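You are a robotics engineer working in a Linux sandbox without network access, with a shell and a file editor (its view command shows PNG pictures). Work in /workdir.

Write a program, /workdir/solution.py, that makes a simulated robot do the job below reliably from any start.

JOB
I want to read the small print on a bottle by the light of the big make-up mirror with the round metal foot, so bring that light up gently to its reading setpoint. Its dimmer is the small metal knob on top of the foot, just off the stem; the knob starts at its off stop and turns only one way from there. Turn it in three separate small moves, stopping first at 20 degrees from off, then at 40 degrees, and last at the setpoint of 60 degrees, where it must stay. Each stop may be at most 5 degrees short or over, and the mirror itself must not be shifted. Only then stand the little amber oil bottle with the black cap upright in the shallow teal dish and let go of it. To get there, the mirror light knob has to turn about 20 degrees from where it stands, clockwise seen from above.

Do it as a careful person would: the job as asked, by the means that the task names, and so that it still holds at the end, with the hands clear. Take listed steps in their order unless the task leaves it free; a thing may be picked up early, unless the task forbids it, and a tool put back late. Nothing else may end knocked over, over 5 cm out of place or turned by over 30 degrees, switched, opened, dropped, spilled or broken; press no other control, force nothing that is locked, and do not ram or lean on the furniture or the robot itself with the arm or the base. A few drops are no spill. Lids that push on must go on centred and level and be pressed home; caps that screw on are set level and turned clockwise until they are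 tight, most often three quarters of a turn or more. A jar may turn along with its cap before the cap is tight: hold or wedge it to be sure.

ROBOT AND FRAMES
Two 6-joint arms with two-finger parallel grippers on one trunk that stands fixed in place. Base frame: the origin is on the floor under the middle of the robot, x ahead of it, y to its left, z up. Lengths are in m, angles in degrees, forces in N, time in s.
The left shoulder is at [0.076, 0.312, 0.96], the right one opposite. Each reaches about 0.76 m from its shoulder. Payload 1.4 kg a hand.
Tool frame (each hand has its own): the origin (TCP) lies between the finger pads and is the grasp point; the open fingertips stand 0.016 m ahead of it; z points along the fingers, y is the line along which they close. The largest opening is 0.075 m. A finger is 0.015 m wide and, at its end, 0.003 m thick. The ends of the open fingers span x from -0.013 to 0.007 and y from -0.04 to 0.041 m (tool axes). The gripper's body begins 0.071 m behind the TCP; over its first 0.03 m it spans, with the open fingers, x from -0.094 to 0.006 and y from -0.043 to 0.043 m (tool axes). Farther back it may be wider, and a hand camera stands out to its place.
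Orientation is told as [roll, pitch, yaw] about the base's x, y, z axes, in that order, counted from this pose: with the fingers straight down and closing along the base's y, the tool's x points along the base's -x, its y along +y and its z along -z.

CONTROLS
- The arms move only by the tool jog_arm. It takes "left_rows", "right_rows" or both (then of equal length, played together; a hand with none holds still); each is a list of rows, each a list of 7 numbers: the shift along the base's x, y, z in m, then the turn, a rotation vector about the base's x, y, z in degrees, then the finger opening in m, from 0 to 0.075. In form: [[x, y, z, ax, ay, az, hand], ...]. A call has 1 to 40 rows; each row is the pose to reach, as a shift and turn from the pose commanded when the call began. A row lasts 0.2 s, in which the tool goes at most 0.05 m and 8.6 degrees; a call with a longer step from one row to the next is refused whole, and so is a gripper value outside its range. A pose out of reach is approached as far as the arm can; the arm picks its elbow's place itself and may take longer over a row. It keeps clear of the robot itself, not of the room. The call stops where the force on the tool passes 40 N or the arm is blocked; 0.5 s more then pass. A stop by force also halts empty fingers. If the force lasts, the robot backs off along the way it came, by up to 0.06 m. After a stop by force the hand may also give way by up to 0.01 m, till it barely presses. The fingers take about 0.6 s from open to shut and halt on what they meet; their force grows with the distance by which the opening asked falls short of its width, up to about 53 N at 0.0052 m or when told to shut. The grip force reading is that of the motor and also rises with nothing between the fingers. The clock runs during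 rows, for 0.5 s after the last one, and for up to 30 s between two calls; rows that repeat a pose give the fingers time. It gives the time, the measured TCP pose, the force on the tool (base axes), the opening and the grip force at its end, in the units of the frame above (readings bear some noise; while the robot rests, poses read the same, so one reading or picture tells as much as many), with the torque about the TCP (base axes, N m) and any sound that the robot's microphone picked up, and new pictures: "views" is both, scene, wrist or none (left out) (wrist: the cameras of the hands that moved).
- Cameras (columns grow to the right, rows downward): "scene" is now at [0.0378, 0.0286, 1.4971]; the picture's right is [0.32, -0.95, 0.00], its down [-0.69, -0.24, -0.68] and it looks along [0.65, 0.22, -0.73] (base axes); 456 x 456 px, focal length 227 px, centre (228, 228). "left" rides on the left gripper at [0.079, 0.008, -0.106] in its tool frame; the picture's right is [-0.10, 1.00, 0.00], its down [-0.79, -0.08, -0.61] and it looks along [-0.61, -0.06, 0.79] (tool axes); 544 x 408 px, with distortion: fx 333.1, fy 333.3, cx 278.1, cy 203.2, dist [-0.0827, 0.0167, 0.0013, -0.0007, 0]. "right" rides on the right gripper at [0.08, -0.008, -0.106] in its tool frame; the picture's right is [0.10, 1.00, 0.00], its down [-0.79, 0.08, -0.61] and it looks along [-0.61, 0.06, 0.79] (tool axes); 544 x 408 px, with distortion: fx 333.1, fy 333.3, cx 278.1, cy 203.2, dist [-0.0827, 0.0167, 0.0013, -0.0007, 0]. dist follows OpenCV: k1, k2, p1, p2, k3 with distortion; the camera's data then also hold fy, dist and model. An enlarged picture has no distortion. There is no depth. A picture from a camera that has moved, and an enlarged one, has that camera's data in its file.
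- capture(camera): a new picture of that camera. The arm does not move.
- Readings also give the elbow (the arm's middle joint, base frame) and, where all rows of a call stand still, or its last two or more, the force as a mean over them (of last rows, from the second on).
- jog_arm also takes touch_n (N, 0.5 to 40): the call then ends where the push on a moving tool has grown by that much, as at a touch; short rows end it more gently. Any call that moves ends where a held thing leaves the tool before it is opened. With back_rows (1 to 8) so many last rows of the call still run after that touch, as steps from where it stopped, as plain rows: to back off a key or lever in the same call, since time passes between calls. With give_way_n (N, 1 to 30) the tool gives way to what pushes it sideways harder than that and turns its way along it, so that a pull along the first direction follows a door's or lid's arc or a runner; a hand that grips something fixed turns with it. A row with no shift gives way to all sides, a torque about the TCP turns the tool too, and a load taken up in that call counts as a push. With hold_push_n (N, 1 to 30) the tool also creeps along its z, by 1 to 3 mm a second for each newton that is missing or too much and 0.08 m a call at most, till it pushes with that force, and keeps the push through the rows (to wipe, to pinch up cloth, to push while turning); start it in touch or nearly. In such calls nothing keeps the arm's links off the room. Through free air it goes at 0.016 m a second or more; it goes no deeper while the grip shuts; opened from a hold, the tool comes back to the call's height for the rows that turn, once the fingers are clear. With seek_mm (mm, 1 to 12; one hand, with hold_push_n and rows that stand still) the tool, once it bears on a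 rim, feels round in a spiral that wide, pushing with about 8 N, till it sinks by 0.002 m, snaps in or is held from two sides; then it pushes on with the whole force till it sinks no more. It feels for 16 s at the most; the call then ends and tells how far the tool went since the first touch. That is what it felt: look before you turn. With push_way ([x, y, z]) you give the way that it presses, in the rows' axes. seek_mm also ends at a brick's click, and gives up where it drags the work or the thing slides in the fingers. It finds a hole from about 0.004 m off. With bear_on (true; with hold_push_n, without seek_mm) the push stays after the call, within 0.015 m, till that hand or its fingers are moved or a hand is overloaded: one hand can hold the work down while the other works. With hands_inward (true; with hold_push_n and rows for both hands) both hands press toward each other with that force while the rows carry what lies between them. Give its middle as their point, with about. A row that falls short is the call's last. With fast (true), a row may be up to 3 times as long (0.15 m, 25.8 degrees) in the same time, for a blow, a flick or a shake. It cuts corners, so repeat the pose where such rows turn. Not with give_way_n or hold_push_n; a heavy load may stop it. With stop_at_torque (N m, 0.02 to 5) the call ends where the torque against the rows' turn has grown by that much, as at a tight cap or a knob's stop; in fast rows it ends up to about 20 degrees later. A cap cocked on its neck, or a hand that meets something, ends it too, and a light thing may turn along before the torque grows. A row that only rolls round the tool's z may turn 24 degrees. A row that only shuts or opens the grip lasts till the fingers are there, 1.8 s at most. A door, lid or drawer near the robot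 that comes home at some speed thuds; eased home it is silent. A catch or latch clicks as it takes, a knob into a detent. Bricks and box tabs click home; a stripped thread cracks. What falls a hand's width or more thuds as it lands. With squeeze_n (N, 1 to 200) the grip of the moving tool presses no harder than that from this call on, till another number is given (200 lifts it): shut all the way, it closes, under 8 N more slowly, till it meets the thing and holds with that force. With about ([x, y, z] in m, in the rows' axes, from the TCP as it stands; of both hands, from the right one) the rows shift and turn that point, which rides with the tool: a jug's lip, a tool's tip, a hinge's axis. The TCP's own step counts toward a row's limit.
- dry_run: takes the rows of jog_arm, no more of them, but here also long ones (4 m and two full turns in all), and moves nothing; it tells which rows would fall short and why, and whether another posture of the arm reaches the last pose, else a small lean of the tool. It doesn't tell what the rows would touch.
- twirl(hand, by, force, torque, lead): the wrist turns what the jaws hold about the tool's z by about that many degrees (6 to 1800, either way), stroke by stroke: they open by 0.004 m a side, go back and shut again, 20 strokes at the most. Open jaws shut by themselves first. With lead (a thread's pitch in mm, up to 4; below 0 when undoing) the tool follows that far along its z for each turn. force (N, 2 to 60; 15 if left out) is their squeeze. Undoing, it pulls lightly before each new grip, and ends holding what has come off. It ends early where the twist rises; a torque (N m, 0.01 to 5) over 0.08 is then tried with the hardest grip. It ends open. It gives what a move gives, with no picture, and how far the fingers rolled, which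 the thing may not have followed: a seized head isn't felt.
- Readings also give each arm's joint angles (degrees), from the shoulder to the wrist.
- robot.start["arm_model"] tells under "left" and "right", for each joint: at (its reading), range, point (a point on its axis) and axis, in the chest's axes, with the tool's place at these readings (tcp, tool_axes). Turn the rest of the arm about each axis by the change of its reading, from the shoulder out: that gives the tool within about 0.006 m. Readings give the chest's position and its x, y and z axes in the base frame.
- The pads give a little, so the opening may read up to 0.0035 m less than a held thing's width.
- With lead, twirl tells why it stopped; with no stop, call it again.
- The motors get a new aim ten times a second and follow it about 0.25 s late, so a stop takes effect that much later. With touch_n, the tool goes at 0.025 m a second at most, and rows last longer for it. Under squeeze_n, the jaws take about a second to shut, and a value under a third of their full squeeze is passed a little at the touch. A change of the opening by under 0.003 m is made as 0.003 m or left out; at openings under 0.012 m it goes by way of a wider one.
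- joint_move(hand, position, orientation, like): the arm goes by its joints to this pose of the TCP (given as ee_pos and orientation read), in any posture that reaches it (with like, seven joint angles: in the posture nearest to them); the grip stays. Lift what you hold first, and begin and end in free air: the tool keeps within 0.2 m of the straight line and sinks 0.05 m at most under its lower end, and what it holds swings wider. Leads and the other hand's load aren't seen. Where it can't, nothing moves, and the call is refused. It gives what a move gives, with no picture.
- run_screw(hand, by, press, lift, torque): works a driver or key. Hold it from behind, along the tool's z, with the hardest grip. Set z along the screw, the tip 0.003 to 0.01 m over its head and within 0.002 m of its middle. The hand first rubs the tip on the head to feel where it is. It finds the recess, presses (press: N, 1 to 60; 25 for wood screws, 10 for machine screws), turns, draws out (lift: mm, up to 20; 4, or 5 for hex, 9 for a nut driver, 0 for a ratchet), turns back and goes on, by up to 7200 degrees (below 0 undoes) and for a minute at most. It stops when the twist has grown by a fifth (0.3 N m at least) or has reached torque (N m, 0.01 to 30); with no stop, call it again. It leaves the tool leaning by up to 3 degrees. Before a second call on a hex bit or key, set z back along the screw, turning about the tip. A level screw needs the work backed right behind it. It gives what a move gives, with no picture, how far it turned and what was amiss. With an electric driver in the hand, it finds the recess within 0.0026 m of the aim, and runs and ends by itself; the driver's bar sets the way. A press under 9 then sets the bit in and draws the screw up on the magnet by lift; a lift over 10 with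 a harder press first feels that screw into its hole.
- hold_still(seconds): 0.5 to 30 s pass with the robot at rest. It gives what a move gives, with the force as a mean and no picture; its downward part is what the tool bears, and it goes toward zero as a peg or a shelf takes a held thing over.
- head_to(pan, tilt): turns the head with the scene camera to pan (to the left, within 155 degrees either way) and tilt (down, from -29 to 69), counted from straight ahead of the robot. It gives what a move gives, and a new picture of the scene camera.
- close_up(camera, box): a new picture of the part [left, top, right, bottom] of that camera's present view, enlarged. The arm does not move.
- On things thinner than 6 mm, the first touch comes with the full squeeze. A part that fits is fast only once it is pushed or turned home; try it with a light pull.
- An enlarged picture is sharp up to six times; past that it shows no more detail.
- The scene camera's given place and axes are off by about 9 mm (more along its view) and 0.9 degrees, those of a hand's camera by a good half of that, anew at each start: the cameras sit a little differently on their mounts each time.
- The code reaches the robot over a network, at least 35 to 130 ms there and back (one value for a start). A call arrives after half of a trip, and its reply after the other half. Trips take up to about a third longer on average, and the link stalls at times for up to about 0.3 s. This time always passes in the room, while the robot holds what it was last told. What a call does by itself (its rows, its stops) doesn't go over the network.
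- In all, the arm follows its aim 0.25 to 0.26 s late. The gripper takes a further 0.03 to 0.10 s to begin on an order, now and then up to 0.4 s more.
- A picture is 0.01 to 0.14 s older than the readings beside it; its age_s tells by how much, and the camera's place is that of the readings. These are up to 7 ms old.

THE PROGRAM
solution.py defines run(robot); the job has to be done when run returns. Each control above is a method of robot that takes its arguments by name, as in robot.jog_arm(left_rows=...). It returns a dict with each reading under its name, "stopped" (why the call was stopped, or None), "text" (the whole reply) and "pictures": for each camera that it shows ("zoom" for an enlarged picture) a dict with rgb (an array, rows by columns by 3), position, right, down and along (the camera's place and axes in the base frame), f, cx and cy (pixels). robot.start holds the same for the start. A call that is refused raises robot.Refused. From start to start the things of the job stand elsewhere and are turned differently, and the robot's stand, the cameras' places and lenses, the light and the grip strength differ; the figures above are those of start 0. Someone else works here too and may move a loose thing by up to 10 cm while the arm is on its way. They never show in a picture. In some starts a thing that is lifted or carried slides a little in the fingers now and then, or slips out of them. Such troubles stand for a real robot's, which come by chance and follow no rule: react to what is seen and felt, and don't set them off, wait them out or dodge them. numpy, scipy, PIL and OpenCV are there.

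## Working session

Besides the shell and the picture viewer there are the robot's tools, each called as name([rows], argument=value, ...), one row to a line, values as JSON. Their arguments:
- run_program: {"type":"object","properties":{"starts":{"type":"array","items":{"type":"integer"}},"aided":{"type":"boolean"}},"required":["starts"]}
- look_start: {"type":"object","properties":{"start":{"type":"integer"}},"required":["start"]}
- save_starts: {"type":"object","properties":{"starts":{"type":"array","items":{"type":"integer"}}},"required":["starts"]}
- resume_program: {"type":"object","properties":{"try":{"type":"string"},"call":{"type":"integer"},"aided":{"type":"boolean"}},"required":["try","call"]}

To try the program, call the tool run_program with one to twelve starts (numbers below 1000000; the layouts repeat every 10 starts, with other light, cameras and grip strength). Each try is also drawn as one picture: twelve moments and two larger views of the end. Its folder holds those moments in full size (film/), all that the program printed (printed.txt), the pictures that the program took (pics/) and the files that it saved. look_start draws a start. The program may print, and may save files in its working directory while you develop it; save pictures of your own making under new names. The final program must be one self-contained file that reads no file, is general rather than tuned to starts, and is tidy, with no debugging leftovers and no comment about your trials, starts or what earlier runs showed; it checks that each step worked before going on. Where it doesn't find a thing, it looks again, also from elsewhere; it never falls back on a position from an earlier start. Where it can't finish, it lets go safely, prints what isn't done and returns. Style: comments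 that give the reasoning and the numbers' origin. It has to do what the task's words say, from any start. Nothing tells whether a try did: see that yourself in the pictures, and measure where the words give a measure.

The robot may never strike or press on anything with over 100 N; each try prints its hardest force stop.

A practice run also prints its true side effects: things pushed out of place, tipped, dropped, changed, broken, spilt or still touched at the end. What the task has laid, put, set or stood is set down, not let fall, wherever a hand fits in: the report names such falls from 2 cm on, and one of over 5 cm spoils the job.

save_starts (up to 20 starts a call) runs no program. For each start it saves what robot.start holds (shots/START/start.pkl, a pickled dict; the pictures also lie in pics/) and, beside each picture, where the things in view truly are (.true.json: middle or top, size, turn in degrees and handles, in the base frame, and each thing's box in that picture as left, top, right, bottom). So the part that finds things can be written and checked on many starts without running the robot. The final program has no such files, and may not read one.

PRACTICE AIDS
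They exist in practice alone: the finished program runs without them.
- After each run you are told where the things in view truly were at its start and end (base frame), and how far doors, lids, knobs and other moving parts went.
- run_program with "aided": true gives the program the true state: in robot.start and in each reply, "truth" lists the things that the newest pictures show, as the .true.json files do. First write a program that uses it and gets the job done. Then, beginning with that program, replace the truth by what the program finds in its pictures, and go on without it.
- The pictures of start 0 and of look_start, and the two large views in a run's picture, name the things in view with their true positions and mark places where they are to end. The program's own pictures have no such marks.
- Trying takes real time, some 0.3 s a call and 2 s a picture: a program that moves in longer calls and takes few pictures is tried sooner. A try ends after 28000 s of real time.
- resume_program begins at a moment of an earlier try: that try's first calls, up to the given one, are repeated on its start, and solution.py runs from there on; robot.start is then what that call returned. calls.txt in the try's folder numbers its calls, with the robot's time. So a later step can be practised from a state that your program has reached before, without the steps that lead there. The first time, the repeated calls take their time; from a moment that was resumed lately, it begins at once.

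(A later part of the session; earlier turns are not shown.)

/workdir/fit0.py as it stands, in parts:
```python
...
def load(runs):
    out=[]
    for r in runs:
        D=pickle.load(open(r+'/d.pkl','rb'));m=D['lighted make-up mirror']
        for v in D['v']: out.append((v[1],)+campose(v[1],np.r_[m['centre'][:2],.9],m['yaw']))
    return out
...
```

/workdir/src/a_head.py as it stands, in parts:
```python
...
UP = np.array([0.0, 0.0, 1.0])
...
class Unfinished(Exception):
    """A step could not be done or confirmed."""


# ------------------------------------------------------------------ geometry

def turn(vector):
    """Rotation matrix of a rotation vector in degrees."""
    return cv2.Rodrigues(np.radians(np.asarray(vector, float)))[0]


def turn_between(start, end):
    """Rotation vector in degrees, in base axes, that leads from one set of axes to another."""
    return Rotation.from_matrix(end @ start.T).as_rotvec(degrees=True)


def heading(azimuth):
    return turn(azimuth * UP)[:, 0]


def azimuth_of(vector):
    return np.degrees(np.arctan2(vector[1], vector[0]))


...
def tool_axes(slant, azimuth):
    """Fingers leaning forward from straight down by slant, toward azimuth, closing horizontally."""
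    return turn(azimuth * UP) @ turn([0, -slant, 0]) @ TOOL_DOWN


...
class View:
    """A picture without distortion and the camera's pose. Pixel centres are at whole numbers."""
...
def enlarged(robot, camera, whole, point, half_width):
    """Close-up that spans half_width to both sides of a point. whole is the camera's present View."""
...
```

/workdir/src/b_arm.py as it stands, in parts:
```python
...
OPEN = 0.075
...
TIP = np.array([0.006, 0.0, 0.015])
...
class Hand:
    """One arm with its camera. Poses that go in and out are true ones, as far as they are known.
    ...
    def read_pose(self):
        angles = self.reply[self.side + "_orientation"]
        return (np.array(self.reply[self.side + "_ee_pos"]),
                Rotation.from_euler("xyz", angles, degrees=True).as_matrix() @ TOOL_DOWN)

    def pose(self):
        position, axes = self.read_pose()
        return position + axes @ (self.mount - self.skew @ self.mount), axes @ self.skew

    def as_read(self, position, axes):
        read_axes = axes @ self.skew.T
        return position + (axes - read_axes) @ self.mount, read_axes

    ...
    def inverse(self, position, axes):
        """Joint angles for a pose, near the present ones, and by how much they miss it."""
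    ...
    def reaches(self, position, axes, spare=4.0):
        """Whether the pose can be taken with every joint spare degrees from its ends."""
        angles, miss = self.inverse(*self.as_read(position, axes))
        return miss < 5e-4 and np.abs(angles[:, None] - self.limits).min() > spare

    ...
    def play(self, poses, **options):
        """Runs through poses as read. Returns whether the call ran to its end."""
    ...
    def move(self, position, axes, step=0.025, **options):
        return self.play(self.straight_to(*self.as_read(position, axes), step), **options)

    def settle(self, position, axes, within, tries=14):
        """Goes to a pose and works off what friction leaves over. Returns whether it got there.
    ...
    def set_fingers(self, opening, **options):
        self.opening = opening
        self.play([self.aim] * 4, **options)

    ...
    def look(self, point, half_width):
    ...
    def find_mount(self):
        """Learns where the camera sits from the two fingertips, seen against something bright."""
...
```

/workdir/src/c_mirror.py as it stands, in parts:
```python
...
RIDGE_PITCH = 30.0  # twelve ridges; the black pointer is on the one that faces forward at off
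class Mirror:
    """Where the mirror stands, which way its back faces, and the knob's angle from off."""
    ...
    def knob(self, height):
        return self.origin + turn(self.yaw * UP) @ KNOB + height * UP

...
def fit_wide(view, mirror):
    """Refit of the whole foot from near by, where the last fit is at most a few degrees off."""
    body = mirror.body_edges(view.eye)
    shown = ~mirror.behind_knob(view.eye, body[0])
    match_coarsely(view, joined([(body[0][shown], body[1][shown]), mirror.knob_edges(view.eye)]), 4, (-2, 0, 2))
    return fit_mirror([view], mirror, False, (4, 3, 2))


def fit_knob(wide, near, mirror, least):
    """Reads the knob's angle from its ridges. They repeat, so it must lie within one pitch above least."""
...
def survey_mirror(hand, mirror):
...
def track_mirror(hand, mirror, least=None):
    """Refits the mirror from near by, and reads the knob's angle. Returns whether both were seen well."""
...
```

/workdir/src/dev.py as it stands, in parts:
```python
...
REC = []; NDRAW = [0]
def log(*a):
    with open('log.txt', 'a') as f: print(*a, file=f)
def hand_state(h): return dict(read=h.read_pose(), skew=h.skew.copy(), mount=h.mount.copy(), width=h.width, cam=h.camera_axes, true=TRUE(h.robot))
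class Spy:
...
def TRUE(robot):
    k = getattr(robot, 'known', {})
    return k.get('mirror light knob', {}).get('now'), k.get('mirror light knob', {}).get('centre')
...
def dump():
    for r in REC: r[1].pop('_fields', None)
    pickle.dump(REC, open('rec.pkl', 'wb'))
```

View /workdir/w/a.png

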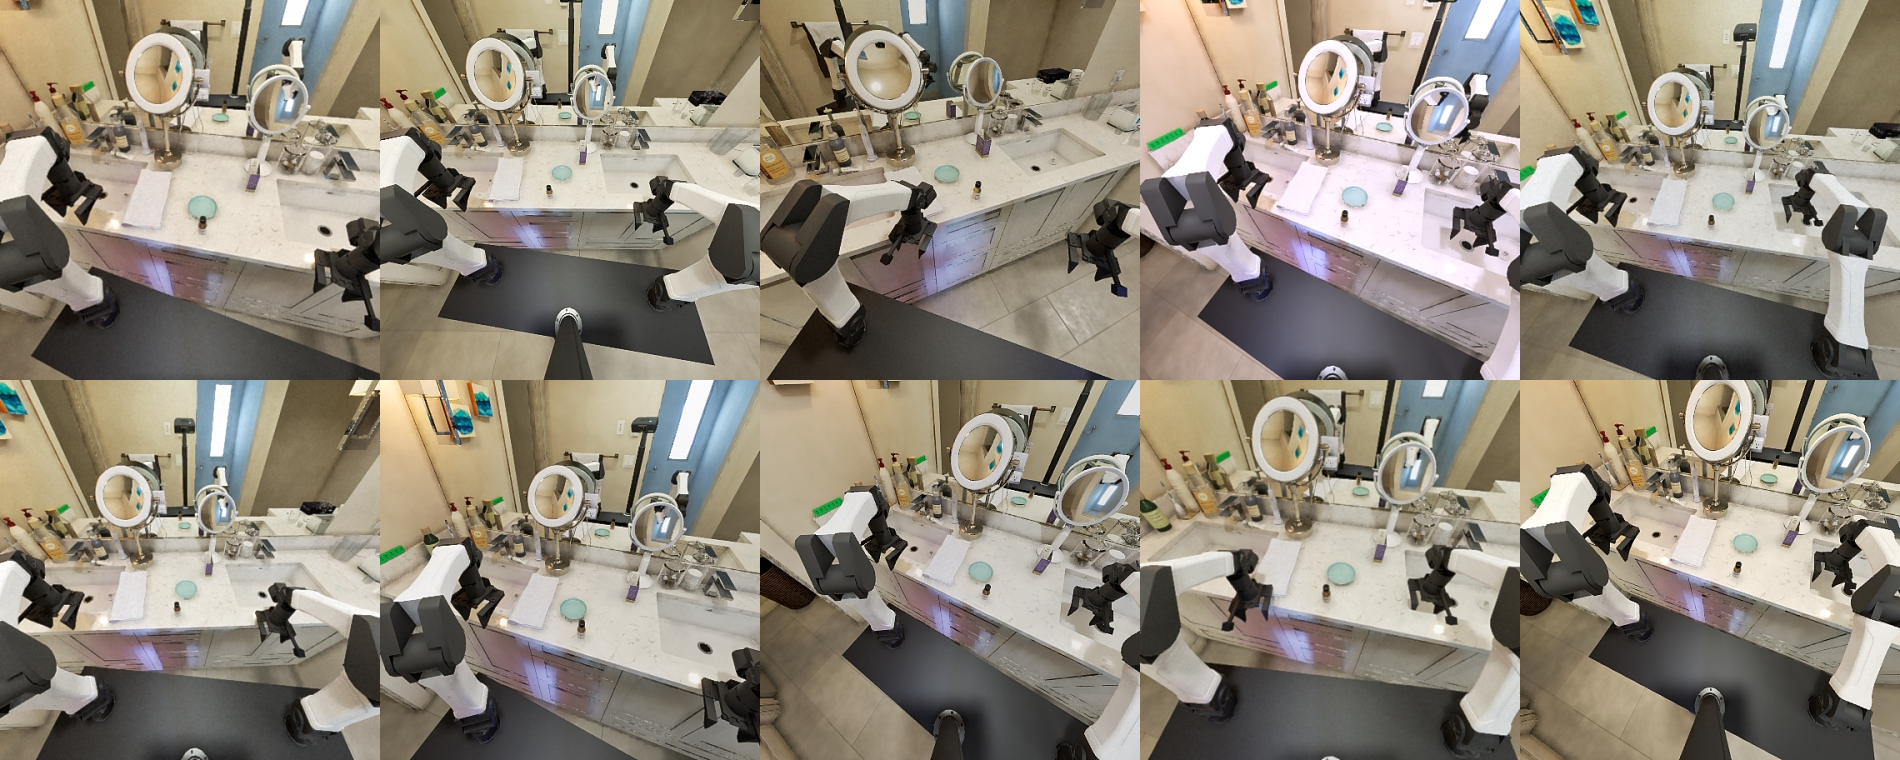

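```bash
cd /workdir; cat > src/d_knob.py <<'E'


# ------------------------------------------------------------------ turning the knob

STOPS = (20.0, 40.0, 60.0)
KNOB_OPENING = 0.045    # 13 mm of air at each side of the knob
HOVER = (0.015, 0.012)  # back and up from the grip: there a miss of a centimetre touches nothing


def offset(pose, reference):
    """Shift and turn from reference to pose, as six numbers."""
    return np.r_[pose[0] - reference[0], turn_between(reference[1], pose[1])]


def displaced(pose, by):
    return pose[0] + by[:3], turn(by[3:]) @ pose[1]


class Dimmer:
    """Works the knob. The mirror's head overhangs it, so the fingers come in slanted and the whole
    hand swings about the knob's axis, evenly to both sides of the line from the shoulder."""

    def __init__(self, hand, mirror):
        self.hand, self.mirror = hand, mirror
        self.azimuth = azimuth_of(mirror.knob(0) - hand.shoulder)
        self.slant = self.choose_slant()
        self.slack = 0.5  # degrees that the knob stays behind the fingers; learnt from each move

    def grip_pose(self, slant, aside, back=0.0, up=0.0):
        """Fingertips 2 mm past the knob's axis and 11 mm over the foot."""
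        axes = tool_axes(slant, self.azimuth + aside)
        return self.mirror.knob(0.0508 + up) + (0.002 - back) * heading(self.azimuth + aside) - axes @ TIP, axes

    def choose_slant(self):
        """Under 54 degrees the wrist nears the mirror's head, over 63 the camera nears the counter.

        Between them, the least slant that leaves the elbow bent: a straight arm does not give.
        """
        for slant in range(54, 64):
            if all(self.hand.elbow_at(*self.grip_pose(slant, aside)) > 45 for aside in (-10, 10)):
                return slant
        if all(self.hand.elbow_at(*self.grip_pose(63, aside)) > 20 for aside in (-10, 10)):
            return 63
        raise Unfinished("the knob is out of reach")

    def track(self, least=None):
        if not any(track_mirror(self.hand, self.mirror, least) for _ in range(2)):
            raise Lost("the mirror's foot is not where it was")

    def go_to(self, aside, back, up, within):
        """Steers to a pose at the knob till the picture confirms it."""
        for _ in range(5):
            self.hand.settle(*self.grip_pose(self.slant, aside, back, up), within)
            self.track()
            miss = self.hand.pose()[0] - self.grip_pose(self.slant, aside, back, up)[0]
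            if (np.abs(miss @ turn(self.azimuth * UP)) < np.add(within, 0.001)).all():
                return
        raise Lost("the fingers do not get to the knob")

    def swing(self, pivot, angle, lag, drift):
        """One smooth clockwise swing of the hand about a vertical axis, at under 7 degrees a second.

        lag is how far the moving arm trails its aim, and builds up in the first quarter. drift is
        how far the hand truly falls short of its reading by the end.
        """
        hand = self.hand
        position, axes = hand.pose()
        lead = offset(hand.aim, hand.read_pose())
        poses = []
        for t in [*np.linspace(0, 1, 17)[1:], 1.0, 1.0]:
            about = turn(-t * angle * UP)
            ideal = hand.as_read(pivot + about @ (position - pivot), about @ axes)
            poses.append(displaced(ideal, t * drift + lead + min(1, 4 * t) * (lag - lead)))
        hand.play(poses)

    def rehearse(self, angle):
        """Swings in free air just off the knob and measures lag and drift.

        Left alone they come to a centimetre, with which the gripped knob would drag the mirror.
        """
        hand, mirror = self.hand, self.mirror
        self.go_to(angle / 2, *HOVER, within=0.004)
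        self.swing(mirror.knob(0) - HOVER[0] * heading(self.azimuth), angle, np.zeros(6), np.zeros(6))
        believed = hand.pose()[0] - mirror.origin, hand.pose()[1]
        self.track()
        return offset(hand.aim, hand.read_pose()), offset(believed, (hand.pose()[0] - mirror.origin, hand.pose()[1]))

    def turn_by(self, wanted):
        """Grips, turns, lets go and reads the new angle; with the fingers on it the ridges are hidden."""
        hand, mirror = self.hand, self.mirror
        angle, before = wanted + np.copysign(self.slack, wanted), mirror.angle
        lag, drift = self.rehearse(angle)
        log("lag", (lag * SIX).round(1), "drift", (drift * SIX).round(1))  #DEV
        self.go_to(angle / 2, *HOVER, within=0.004)
        self.go_to(angle / 2, 0.0, 0.0, within=(0.0025, 0.0012, 0.0015))
        p0 = hand.read_pose()  #DEV
        hand.set_fingers(0.0, squeeze_n=200)  # any lighter grip slips on the ridges
        log("closed", hand.width, (offset(hand.read_pose(), p0) * SIX).round(1), hand.reply["left_wrist_force"])  #DEV
        if abs(hand.width - 0.0175) < 0.003:  # the knob's width less the pads' give
            self.swing(mirror.knob(0), angle, lag, drift)
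        p0 = hand.read_pose(); log("turned", round(angle, 1), hand.width, "lag now", (offset(hand.aim, p0) * SIX).round(1), hand.reply["left_wrist_force"])  #DEV
        hand.set_fingers(KNOB_OPENING)
        log("jump", (offset(hand.read_pose(), p0) * SIX).round(1), hand.reply["left_wrist_force"])  #DEV
        # The ridges repeat every 30 degrees; the knob has gone between none and all of the way.
        mirror.angle = before + wanted
        self.track(least=before + angle / 2 - RIDGE_PITCH / 2)
        log("RESULT %.1f" % mirror.angle, TRUE(hand.robot))  #DEV
        self.slack = np.clip((self.slack + abs(angle) - abs(mirror.angle - before)) / 2, 0, 3)
        hand.move(*self.grip_pose(self.slant, -angle / 2, *HOVER), step=0.008)

    def come_near(self):
        self.hand.move(*self.grip_pose(self.slant, 10, 0.07, 0.02))
        self.track()
        self.hand.set_fingers(KNOB_OPENING)

    def draw_back(self):
        self.hand.move(*self.grip_pose(self.slant, 0, 0.14, 0.05))
E
python3 - <<'E'
import re
p='/workdir/src/a_head.py'; s=open(p).read()
if 'class Lost' not in s:
    s=s.replace('''    """A step could not be done or confirmed."""
''','''    """A step could not be done or confirmed."""


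class Lost(Unfinished):
    """A thing is not where it was thought to be; a new look from farther off may find it."""
''')
open(p,'w').write(s)
p='/workdir/src/b_arm.py'; s=open(p).read()
if 'elbow_at' not in s:
    s=s.replace('''    # moves
''','''    def elbow_at(self, position, axes):
        """The elbow's reading in a pose, or 0 where it is out of reach."""
        return self.inverse(*self.as_read(position, axes))[0][2] if self.reaches(position, axes) else 0.0

    # moves
''')
open(p,'w').write(s)
p='/workdir/src/dev.py'; s=open(p).read()
if 'SIX' not in s: s+='SIX = np.array([1000, 1000, 1000, 1, 1, 1.])\n'
open(p,'w').write(s)
E
cat > e7.py <<'E'
def run(robot):
    robot = Spy(robot)
    try: go(robot)
    finally: dump()
def keep(tag, v, robot, h=None):
    REC.append((tag, v.__dict__.copy(), {k: dict(robot.known[k]) for k in ('oil dropper bottle', 'ring dish', 'mirror light knob') if k in robot.known}, h and hand_state(h)))
def scene(robot, tag):
    sp = View(robot.head_to(pan=18, tilt=44)['pictures']['scene'])
    keep(tag + 'over', enlarged(robot, 'scene', sp, np.array([.56, .22, .92]), .45), robot)
    B = np.array(robot.known['oil dropper bottle']['centre']); D = np.array(robot.known['ring dish']['centre'])
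    keep(tag + 'bottle', enlarged(robot, 'scene', sp, B, .08), robot); keep(tag + 'dish', enlarged(robot, 'scene', sp, D, .1), robot)
    return sp, B, D
def go(robot):
    sp, B, D = scene(robot, 'a')
    enlarged(robot, 'scene', sp, np.array([.7, .37, .93]), .25)
    K = np.array(TRUE(robot)[1]); h = Hand(robot, 'left'); az = azimuth_of(K - h.shoulder)
    m = Mirror(np.r_[K[:2] + [.047, 0], .9])
    keep('afoot', enlarged(robot, 'scene', sp, m.origin + .05 * UP, .13), robot)
    p, R = h.pose()
    if p[2] < 1: h.move(np.r_[p[:2], 1.03], tool_axes(25, 0))
    h.move(np.array([.38, .36, 1.05]), tool_axes(25, az))
    h.move(K - .21 * heading(az) + .06 * UP, tool_axes(15, az)); log(h.find_mount())
    h.move(K - .17 * heading(az) + .06 * UP, tool_axes(30, az))
    if survey_mirror(h, m):
        d = Dimmer(h, m); log('slant', d.slant, 'yaw', m.yaw, az, K)
        try:
            d.come_near()
            for stop in STOPS: d.turn_by(stop - m.angle)
        except Unfinished as e: log('FAIL', e)
        d.draw_back()
    h.set_fingers(OPEN)
    h.move(np.array([.42, .40, 1.06]), tool_axes(30, 0))
    sp, B, D = scene(robot, 'b'); by = azimuth_of(B - h.shoulder)
    h.move(B - .07 * heading(by) + .10 * UP, tool_axes(25, by)); keep('h1', h.look(B, .2), robot, h)
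    B = np.array(robot.known['oil dropper bottle']['centre'])
    h.settle(B - .045 * heading(by) + .035 * UP, tool_axes(35, by), .004); keep('h2', h.look(B, .09), robot, h)
    B = np.array(robot.known['oil dropper bottle']['centre'])
    h.settle(B, tool_axes(35, by), .003); keep('h3', h.look(B, .08), robot, h)
    h.set_fingers(0., squeeze_n=25); log('bottle width', h.width); keep('h4', h.look(B, .08), robot, h)
    h.move(B + .035 * UP, tool_axes(35, by), step=.008); keep('h5', h.look(B + .035 * UP, .08), robot, h); keep('h6', h.look(D, .3), robot, h)
    D = np.array(robot.known['ring dish']['centre']); dy = azimuth_of(D - h.shoulder); G = np.r_[D[:2], .945]
    h.move(G + .03 * UP, tool_axes(35, dy), step=.012); keep('h7', h.look(D + .03 * UP, .11), robot, h)
    for k in range(8):
        h.move(G + (.012 - .004 * k) * UP, tool_axes(35, dy), step=.003); log('down', (offset(h.aim, h.read_pose()) * SIX).round(1), h.pose()[0], h.reply['left_wrist_force'])
    keep('h8', h.look(D + .03 * UP, .11), robot, h)
    h.set_fingers(.055); h.move(G - .06 * heading(dy) + .08 * UP, tool_axes(35, dy), step=.012); keep('h9', h.look(D + .03 * UP, .11), robot, h)
    h.move(np.array([.42, .40, 1.06]), tool_axes(30, 0)); scene(robot, 'c')
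E
cat src/a_head.py src/b_arm.py src/c_mirror.py src/d_knob.py src/dev.py e7.py > solution.py; python3 -c "import solution"
```

```text
(no output)
```

run_program(starts=[8,23], aided=true)

```text
start 8: the program ran to its end; ended at 165 s after 147 calls; force stops 0; side effects: none; picture: runs/010_start8/film.png
truly, at the start (base frame, m): oil dropper bottle middle [0.399, 0.058, 0.94], turned -97.0 degrees; ring dish middle [0.521, 0.013, 0.909], turned -128.0 degrees; white face cloth middle [0.545, 0.283, 0.907], its own corners [[0.392, 0.209, 0.905], [0.397, 0.212, 0.91], [0.698, 0.21, 0.908], [0.695, 0.213, 0.903]], 50% lying open; lid middle [0.399, 0.058, 0.974], turned -97.0 degrees; main cupboard inner door middle [0.322, -0.289, 0.592], turned to 0.0 degrees (shut 0.0, open 100.0); bandage box middle [0.644, -0.142, 0.951], turned -97.0 degrees; wrapped bandage middle [0.65, -0.142, 0.944], its own corners [[0.609, -0.122, 0.902], [0.606, -0.152, 0.902], [0.677, -0.16, 0.996], [0.68, -0.131, 0.996]], 68% lying open; corner cupboard inner door middle [0.411, 0.452, 0.592], turned to 0.0 degrees (shut 0.0, open 100.0); top vanity drawer middle [0.537, 0.061, 0.771], slid to 0.0 (shut 0.0, open 0.38); swab jar middle [0.771, -0.333, 0.955], turned -97.0 degrees; white stand mirror middle [0.769, -0.196, 1.054], turned -91.0 degrees; basin plug middle [0.537, -0.641, 0.751], turned -97.0 degrees; swab jar lid middle [0.771, -0.333, 1.026], turned -97.0 degrees; tall pad jar middle [0.767, -0.429, 0.985], turned -97.0 degrees; main tap lever middle [0.722, -0.518, 1.01], turned to -0.0 degrees (shut 0.0, open 24.0); tall pad jar lid middle [0.767, -0.429, 1.081], turned -97.0 degrees
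truly, at the end (base frame, m): oil dropper bottle middle [0.512, 0.005, 0.944], turned -92.0 degrees; ring dish middle [0.521, 0.013, 0.909], turned -128.0 degrees; white face cloth middle [0.545, 0.283, 0.907], its own corners [[0.392, 0.209, 0.905], [0.397, 0.212, 0.91], [0.698, 0.21, 0.908], [0.695, 0.213, 0.903]], 50% lying open; main cupboard inner door middle [0.322, -0.289, 0.592], turned to 0.0 degrees (shut 0.0, open 100.0); bandage box middle [0.644, -0.142, 0.951], turned -97.0 degrees; wrapped bandage middle [0.65, -0.142, 0.944], its own corners [[0.609, -0.122, 0.902], [0.606, -0.152, 0.902], [0.677, -0.16, 0.996], [0.68, -0.131, 0.996]], 68% lying open; wrapped bandage middle [0.655, -0.145, 0.949], its own corners [[0.62, -0.125, 0.902], [0.617, -0.155, 0.902], [0.679, -0.163, 1.004], [0.683, -0.133, 1.004]], 60% lying open; lid middle [0.512, 0.005, 0.978], turned -92.0 degrees; swab jar middle [0.771, -0.333, 0.955], turned -97.0 degrees; white stand mirror middle [0.769, -0.196, 1.054], turned -91.0 degrees; top vanity drawer middle [0.537, 0.061, 0.771], slid to 0.0 (shut 0.0, open 0.38); swab jar lid middle [0.771, -0.333, 1.026], turned -97.0 degrees; tall pad jar middle [0.767, -0.429, 0.985], turned -97.0 degrees; main tap lever middle [0.722, -0.518, 1.01], turned to -0.0 degrees (shut 0.0, open 24.0); lighted make-up mirror middle [0.789, 0.242, 1.096], turned -102.0 degrees; basin plug middle [0.67, 0.464, 0.751], turned -97.0 degrees
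truly, parts that move: main cupboard inner door turns from 0 (shut) to 100 (open) degrees: 0 at the start, 0 to 0 on the way, 0 at the end; corner cupboard inner door turns from 0 (shut) to 100 (open) degrees: 0 at the start, 0 to 0 on the way, 0 at the end; top vanity drawer slides from 0 (shut) to 380 (open) mm: 0 at the start, 0 to 0 on the way, 0 at the end; main tap lever turns from 0 (shut) to 24 (open) degrees: -0 at the start, -0 to -0 on the way, -0 at the end; mirror light knob turns from 0 (shut) to 90 (open) degrees: 0 at the start, 0 to 71.6 on the way, 71.6 at the end; flosser button slides from 0 (shut) to 2 (open) mm: -0 at the start, -0 to -0 on the way, -0 at the end; lighted mirror head turns from -10 (shut) to 32 (open) degrees: 29.6 at the start, 29.6 to 29.6 on the way, 29.6 at the end; soap pump slides from 0 (shut) to 12 (open) mm: -0 at the start, -0 to -0 on the way, -0 at the end

start 23: the program ran to its end; ended at 147 s after 125 calls; force stops 0; side effects: none; picture: runs/010_start23/film.png
truly, at the start (base frame, m): oil dropper bottle middle [0.375, 0.135, 0.94], turned -89.0 degrees; ring dish middle [0.521, 0.14, 0.909], turned 23.0 degrees; white face cloth middle [0.489, 0.378, 0.907], its own corners [[0.348, 0.283, 0.905], [0.352, 0.287, 0.91], [0.651, 0.327, 0.908], [0.647, 0.33, 0.903]], 50% lying open; basin plug middle [0.61, -0.538, 0.751], turned -89.0 degrees; main tap lever middle [0.776, -0.391, 1.01], turned to -0.0 degrees (shut 0.0, open 24.0); bandage box middle [0.646, -0.03, 0.951], turned -89.0 degrees; tall pad jar middle [0.807, -0.296, 0.985], turned -89.0 degrees; wrapped bandage middle [0.651, -0.028, 0.944], its own corners [[0.609, -0.014, 0.902], [0.609, -0.044, 0.902], [0.681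, -0.043, 0.996], [0.68, -0.013, 0.996]], 68% lying open; swab jar middle [0.799, -0.201, 0.955], turned -89.0 degrees; main cupboard inner door middle [0.347, -0.219, 0.592], turned to 0.0 degrees (shut 0.0, open 100.0); swab jar lid middle [0.799, -0.201, 1.026], turned -89.0 degrees; lid middle [0.375, 0.135, 0.974], turned -89.0 degrees; tall pad jar lid middle [0.807, -0.296, 1.081], turned -89.0 degrees; white stand mirror middle [0.777, -0.065, 1.054], turned -83.0 degrees; main cupboard outer door middle [0.355, -0.587, 0.592], turned to 0.0 degrees (shut 0.0, open 92.0)
truly, at the end (base frame, m): oil dropper bottle middle [0.522, 0.129, 0.944], turned -80.0 degrees; ring dish middle [0.521, 0.14, 0.909], turned 23.0 degrees; white face cloth middle [0.489, 0.378, 0.907], its own corners [[0.348, 0.283, 0.905], [0.352, 0.287, 0.91], [0.651, 0.327, 0.908], [0.647, 0.33, 0.903]], 50% lying open; lid middle [0.522, 0.129, 0.978], turned -80.0 degrees; basin plug middle [0.61, -0.538, 0.751], turned -89.0 degrees; main tap lever middle [0.776, -0.391, 1.01], turned to -0.0 degrees (shut 0.0, open 24.0); bandage box middle [0.646, -0.03, 0.951], turned -89.0 degrees; tall pad jar middle [0.807, -0.296, 0.985], turned -89.0 degrees; wrapped bandage middle [0.651, -0.028, 0.944], its own corners [[0.609, -0.014, 0.902], [0.609, -0.044, 0.902], [0.681, -0.043, 0.996], [0.68, -0.013, 0.996]], 68% lying open; swab jar middle [0.799, -0.201, 0.955], turned -89.0 degrees; lighted make-up mirror middle [0.737, 0.371, 1.096], turned -94.0 degrees; main cupboard inner door middle [0.347, -0.219, 0.592], turned to 0.0 degrees (shut 0.0, open 100.0); swab jar lid middle [0.799, -0.201, 1.026], turned -89.0 degrees; tall pad jar lid middle [0.807, -0.296, 1.081], turned -89.0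 degrees; white stand mirror middle [0.777, -0.065, 1.054], turned -83.0 degrees; top vanity drawer middle [0.512, 0.157, 0.771], slid to 0.0 (shut 0.0, open 0.38)
truly, parts that move: main tap lever turns from 0 (shut) to 24 (open) degrees: -0 at the start, -0 to -0 on the way, -0 at the end; main cupboard inner door turns from 0 (shut) to 100 (open) degrees: 0 at the start, 0 to 0 on the way, 0 at the end; main cupboard outer door turns from 0 (shut) to 92 (open) degrees: 0 at the start, 0 to 0 on the way, 0 at the end; mirror light knob turns from 0 (shut) to 90 (open) degrees: 0 at the start, 0 to 61.1 on the way, 61.1 at the end; top vanity drawer slides from 0 (shut) to 380 (open) mm: 0 at the start, 0 to 0 on the way, 0 at the end; flosser button slides from 0 (shut) to 2 (open) mm: -0 at the start, -0 to -0 on the way, -0 at the end; lighted mirror head turns from -10 (shut) to 32 (open) degrees: 29.6 at the start, 29.6 to 29.6 on the way, 29.6 at the end; soap pump slides from 0 (shut) to 12 (open) mm: -0 at the start, -0 to -0 on the way, -0 at the end
```

```bash
cd /workdir; grep -v settle runs/010_start8/log.txt | cut -c1-200; echo; grep -v -e settle -e track -e down runs/010_start23/log.txt | cut -c1-200
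```

```text
NOT DONE None [('left hand out of reach, approached as far as the arm can', 'row 8 (row 8: joint 4 at its end (1 is at the shoulder); short by 0.02 m and 1.0 degrees)')]
mount [-1.6  0.6  7.4] 0.38
True
survey 0.66 -10.6
slant 60 yaw -10.643048848192525 -3.2528913780469617 [0.746 0.261 0.955]
   track s 0.57 angle 0.1 TRUE 0.0 dk [ 0.5 -7.7 -1.6] skew [ 0.8  4.1 -6.9] tip [-77.4   6.2  60.4] az 18.2 F [4.8, -1.0, 1.5] 0.075
   track s 0.64 angle 0.5 TRUE 0.0 dk [-0.8  0.6  3.3] skew [ 0.8  3.4 -6.5] tip [-16.5  -2.2  61.7] az 18.9 F [-8.2, 1.0, -1.6] 0.045
   track s 0.55 angle -0.2 TRUE 0.0 dk [ 6.7  2.8 -2.3] skew [ 0.9  4.  -8.2] tip [-31.3 -13.2  50. ] az 0.6 F [2.2, 0.4, -0.9] 0.045
lag [ 7.8  3.2 12.2 -0.7 -3.4 -1.1] drift [ 6.1  0.7 -1.3  1.3 -0.8 -0.9]
   track s 0.37 angle -7.9 TRUE 0.0 dk [-1.3  4.3 -2.1] skew [ -2.5   5.5 -10.1] tip [-14.5   5.8  64.4] az 23.0 F [-9.2, 0.4, -1.1] 0.045
   track s 0.68 angle -0.2 TRUE 0.0 dk [-3.8 -6.7  4.1] skew [ 0.7  3.8 -6.8] tip [ 4.3 -4.3 48.7] az 15.0 F [-9.2, 0.5, -2.3] 0.045
   track s 0.63 angle 0.2 TRUE 0.0 dk [-0.9 -2.3  0. ] skew [ 0.7  3.8 -6.6] tip [ 4.7  1.4 51.4] az 18.7 F [-5.8, 1.6, 0.1] 0.045
closed 0.0173 [ 0.  -0.6 -1.1 -0.2  0.3 -0.1] [1.9, -1.4, 2.7]
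turned 20.4 0.0173 lag now [ 8.7  3.1 10.8 -0.2 -3.  -1.6] [-8.6, 0.0, -4.5]
jump [ 0.6 -0.6  9.2  0.2 -0.5 -0.6] [4.4, -1.2, 0.9]
   track s 0.54 angle 20.5 TRUE 20.5 dk [6.8 3.1 1. ] skew [ 0.7  3.4 -8.1] tip [ 4.9 -0.5 60.2] az -2.1 F [4.4, -1.2, 0.9] 0.0453
RESULT 20.5 (20.5, [0.746, 0.261, 0.955])
   track s 0.56 angle 20.9 TRUE 20.5 dk [-7.2 -3.8 -0.8] skew [ 0.5  3.6 -6.8] tip [-9.2  1.5 63.3] az 18.3 F [-9.2, 2.0, -2.0] 0.0453
   track s 0.58 angle 20.5 TRUE 20.5 dk [6.6 4.7 0.6] skew [ 0.9  3.3 -8.2] tip [-22.9 -12.9  50.5] az -0.3 F [3.5, -1.5, 0.2] 0.0453
lag [ 7.7  3.3 12.5 -0.8 -3.3 -0.8] drift [ 6.3  3.6 -0.3  1.4  0.  -0.4]
   track s 0.34 angle 28.6 TRUE 20.5 dk [0. 0. 0.] skew [ 0.9  3.3 -8.2] tip [-16.6   0.1  59. ] az 19.0 F [-9.8, 2.3, -1.1] 0.0453
   track s 0.36 angle 19.3 TRUE 20.5 dk [-3.6  4.6 -0.9] skew [ -1.3   4.4 -11. ] tip [-13.3   3.9  57.8] az 22.4 F [-9.8, 2.3, -1.1] 0.0453
   track s 0.42 angle 19.0 TRUE 20.5 dk [-0.4  0.8  1.7] skew [ -0.4   4.  -11. ] tip [ 1.3 -3.1 50.2] az 18.4 F [-9.1, 0.8, -1.1] 0.0453
   track s 0.43 angle 19.6 TRUE 20.5 dk [-0.4 -0.  -0.1] skew [ -0.1   4.2 -11.3] tip [ 1.2 -1.3 49.1] az 18.7 F [-9.1, 1.3, -2.2] 0.0453
closed 0.0174 [ 0.   1.  -0.1  0.  -0.   0.3] [-6.7, 0.9, -0.1]
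turned 19.8 0.0173 lag now [ 6.8  7.3 11.9  0.8 -2.9 -1.7] [-0.3, -1.6, -3.3]
jump [-0.8  2.  -0.5  1.3  0.  -0.7] [-1.0, -0.2, -2.0]
   track s 0.56 angle 31.5 TRUE 39.6 dk [ 4.9 -3.5  0.1] skew [ 0.5  3.6 -8.6] tip [ 1.4  1.  50. ] az -2.8 F [-1.0, -0.2, -2.0] 0.0453
RESULT 31.5 (39.6, [0.745, 0.261, 0.955])
   track s 0.54 angle 39.9 TRUE 39.6 dk [-9.3 -7.8 -1.3] skew [ 0.7  3.6 -6. ] tip [-5.8  1.7 65.6] az 23.1 F [-10.4, 2.4, -2.7] 0.0453
   track s 0.59 angle 40.3 TRUE 39.6 dk [-0.7 -0.8 -0.3] skew [ 0.7  3.5 -6. ] tip [-15.1   0.5  64.6] az 24.4 F [0.8, -0.2, 2.1] 0.0453
   track s 0.32 angle 34.5 TRUE 39.6 dk [0. 0. 0.] skew [ 0.7  3.5 -6. ] tip [-23.3 -12.9  58.5] az -6.2 F [-4.3, -0.2, -1.7] 0.0453
   track s 0.58 angle 39.5 TRUE 39.6 dk [ 9.4  5.9 -0.8] skew [ 1.2  3.1 -8.3] tip [-30.8 -19.2  60.5] az -5.5 F [-4.3, -0.2, -1.7] 0.0453
lag [ 8.4  3.4  5.6 -0.7 -2.7 -0.9] drift [ 8.8  4.  -2.   2.2 -0.2 -0.8]
   track s 0.55 angle 40.3 TRUE 39.6 dk [-9.7 -6.   0.9] skew [ 0.9  3.8 -6. ] tip [-5.8  1.4 60.9] az 24.0 F [-9.1, 1.8, -2.5] 0.0453
   track s 0.58 angle 40.3 TRUE 39.6 dk [-0.1  0.2 -1.1] skew [ 0.8  4.  -5.9] tip [-15.8   0.7  61.9] az 24.7 F [0.1, -0.4, 1.7] 0.0453
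   track s 0.58 angle 46.3 TRUE 39.6 dk [ 0.4 -1.1 -1. ] skew [ 1.9  4.4 -5.3] tip [ 1.1 -1.4 49.4] az 23.6 F [-8.8, 0.5, -1.2] 0.0453
closed 0.0173 [-0.1  1.7  0.   0.3  0.1  0.2] [-3.3, 0.6, 0.1]
turned 31.5 0.0173 lag now [10.4  5.6  4.6 -0.4 -3.1 -0.9] [-8.6, -0.5, -3.3]
jump [ 0.4  0.1  0.7  0.4 -0.2 -0.4] [-6.4, -1.0, -1.5]
   track s 0.66 angle 41.8 TRUE 71.6 dk [10.2  6.   2.6] skew [ 1.3  3.2 -8.1] tip [-0.   0.5 50.1] az -7.0 F [-6.4, -1.0, -1.5] 0.0453
RESULT 41.8 (71.6, [0.745, 0.261, 0.955])
bottle width 0.0312
down [11.4  2.   3.6 -2.1 -2.8 -0.3] [0.5093 0.0112 0.9535] [3.2, -3.0, 1.8]
down [11.   2.5  2.7 -2.  -2.7 -0.3] [0.5097 0.0107 0.9504] [1.5, -0.8, 1.2]
down [10.9  2.2  3.8 -2.  -2.7 -0.4] [0.5098 0.011  0.9453] [2.8, -2.6, 0.7]
down [ 9.1  3.6 -0.1 -1.6 -2.1 -0.3] [0.5116 0.0096 0.9452] [4.6, -3.0, 3.2]
down [ 7.8  4.7 -4.  -1.2 -1.5 -0.3] [0.513  0.0084 0.9451] [4.7, -3.5, 4.7]
down [ 7.7  4.8 -7.9 -1.2 -1.4 -0.3] [0.5131 0.0083 0.945 ] [5.4, -4.6, 5.8]
down [  7.8   4.7 -11.7  -0.9  -1.1  -0.3] [0.513  0.0084 0.9448] [3.1, -4.0, 5.9]
down [  7.8   4.8 -15.5  -0.7  -0.9  -0.3] [0.5131 0.0083 0.9446] [4.0, -4.8, 7.1]

mount [ 5.8 -1.4 -8.5] 0.22
True
survey 0.6 -0.8
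slant 54 yaw -0.7723400439447312 7.581560103996715 [0.691 0.384 0.955]
lag [ 0.1  1.2  6.9  0.1 -0.8 -0.5] drift [ 3.2  1.2  0.1  0.9  0.2 -0.8]
closed 0.0174 [ 0.  -0.1  0.   0.   0.   0. ] [-1.0, 0.3, 2.2]
turned 20.4 0.0174 lag now [ 0.5 -0.9  6.2  0.4 -0.7 -1.3] [1.0, 1.0, -1.1]
jump [ 0.  -1.3  3.1 -0.1 -0.2 -1. ] [-4.5, -1.4, -1.9]
RESULT 20.7 (20.6, [0.691, 0.384, 0.955])
lag [-0.3  1.4  8.3  0.3 -0.7 -0.5] drift [ 2.8  3.8 -0.5  0.2 -0.4  0.1]
closed 0.0174 [ 0.  -0.2 -1.1  0.   0.2  0.1] [-7.0, 0.0, -0.7]
turned 19.4 0.0174 lag now [-0.5  1.7  7.7  0.3 -0.6 -0.5] [-5.7, -2.3, -3.5]
jump [ 0.  -0.1  0.   0.   0.   0. ] [-5.9, -0.9, -2.7]
RESULT 39.9 (40.0, [0.691, 0.384, 0.955])
lag [ 0.2  2.4  7.7  0.3 -0.8 -0.5] drift [ 3.1  4.1 -0.7  0.7  0.4 -0.5]
closed 0.0174 [-0.2  0.7  0.3  0.2 -0.   0.1] [-5.1, -0.6, 1.0]
turned 20.3 0.0174 lag now [ 0.6  3.1  6.6  0.2 -0.3 -0.4] [-1.6, -1.9, -3.7]
jump [ 0.   0.   0.1  0.  -0.  -0.1] [-4.2, -1.7, -2.5]
RESULT 61.0 (61.1, [0.691, 0.384, 0.955])
bottle width 0.0312
```

```bash
cd /workdir; python3 - <<'E'
import cv2,numpy as np
ims=[cv2.imread(f'runs/010_start8/fit{i:02d}.jpg') for i in (4,14,21)]
cv2.imwrite('w/a.png',np.vstack(ims))
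E
```

```text
(no output)
```

View /workdir/w/a.png

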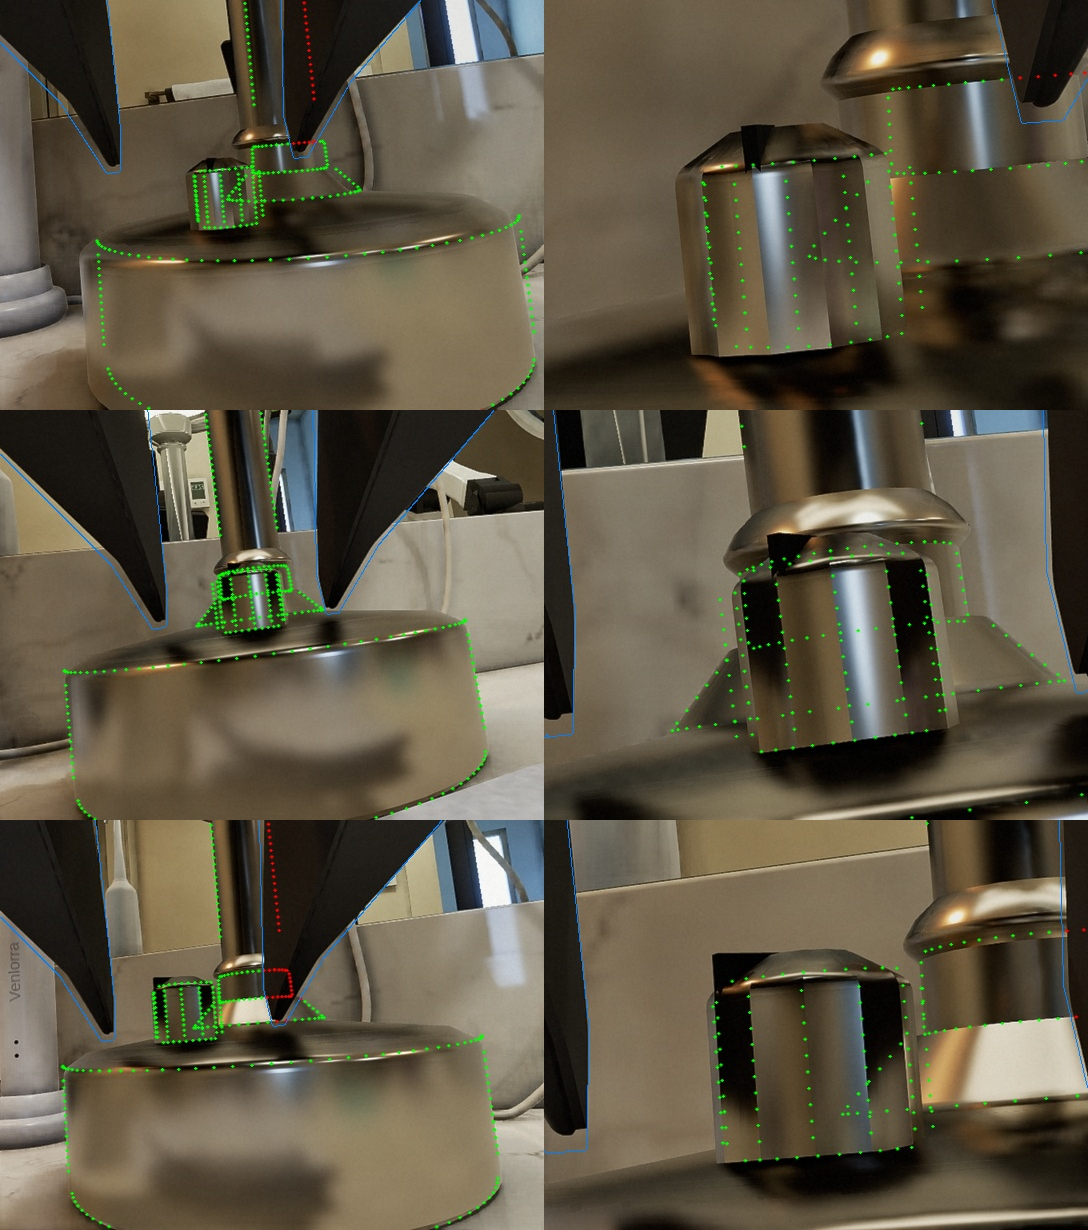

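```bash
cd /workdir; cat > bench.py <<'E'
import sys,glob,pickle,time,copy
src=''.join(open(f'/workdir/src/{n}.py').read() for n in sys.argv[1].split(',')) if __name__=='__main__' else ''
exec(src)
def mk(d):
    v=View.__new__(View); v.__dict__=dict(d); v._fields={}; return v
def pairs(pat):
    for f in sorted(glob.glob(f'/workdir/runs/{pat}/rec.pkl')):
        R=pickle.load(open(f,'rb')); n=0
        for a,b in zip(R,R[1:]):
            if a[0]=='wide' and b[0]=='near':
                n+=1
                if a[3]['width']>.03 and a[3]['true'][0] is not None: yield f.split('/')[-2],n,a,b
if __name__=='__main__':
    errs=[];t0=time.time();S=[]
    for run,n,a,b in pairs(sys.argv[2]):
        w,nr=mk(a[1]),mk(b[1]); m=Mirror(a[2]['origin'],a[2]['yaw']); m.angle=a[2]['angle']; true=a[3]['true'][0]
        sw=fit_wide(w,m); s=fit_knob(w,nr,m,true-22+ (n*7)%15)
        errs.append(m.angle-true); S.append(s)
        if abs(errs[-1])>1.5 or s<.5: print(run,n,'true',true,'err %.1f s %.2f wide %.2f'%(errs[-1],s,sw))
    e=np.abs(errs); print(len(e),'median %.2f p90 %.2f max %.1f'%(np.median(e),np.percentile(e,90),e.max()),'mean %.2f'%np.mean(errs),'s',np.percentile(S,[0,10,50]).round(2),'t %.2f'%((time.time()-t0)/len(e)))
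E
python3 bench.py a_head,b_arm,c_mirror '*'
```

```text
Traceback (most recent call last):
  File "/workdir/bench.py", line 17, in <module>
    sw=fit_wide(w,m); s=fit_knob(w,nr,m,true-22+ (n*7)%15)
  File "<string>", line 551, in fit_wide
  File "<string>", line 498, in match_coarsely
  File "<string>", line 157, in best_shift
  File "<string>", line 114, in edge_field
AttributeError: 'View' object has no attribute 'clear'
```

```bash
cd /workdir; sed -i "s/if a\[0\]=='wide' and b\[0\]=='near':/if a[0]=='wide' and b[0]=='near' and 'clear' in a[1]:/" bench.py; python3 bench.py a_head,b_arm,c_mirror '*'
```

```text
010_start23 4 true 0.0 err -0.9 s 0.46 wide 0.40
010_start23 7 true 20.6 err -0.3 s 0.49 wide 0.46
010_start23 9 true 20.6 err -0.5 s 0.47 wide 0.43
010_start8 4 true 0.0 err -7.9 s 0.37 wide 0.34
010_start8 10 true 20.5 err 8.0 s 0.33 wide 0.39
010_start8 11 true 20.5 err -1.3 s 0.36 wide 0.39
010_start8 12 true 20.5 err -1.4 s 0.43 wide 0.42
010_start8 13 true 20.5 err -1.0 s 0.43 wide 0.43
010_start8 14 true 39.6 err -8.1 s 0.56 wide 0.51
010_start8 17 true 39.6 err -5.1 s 0.31 wide 0.30
010_start8 21 true 39.6 err 6.6 s 0.58 wide 0.56
50 median 0.37 p90 1.79 max 8.1 mean -0.07 s [0.31 0.43 0.59] t 0.22
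```

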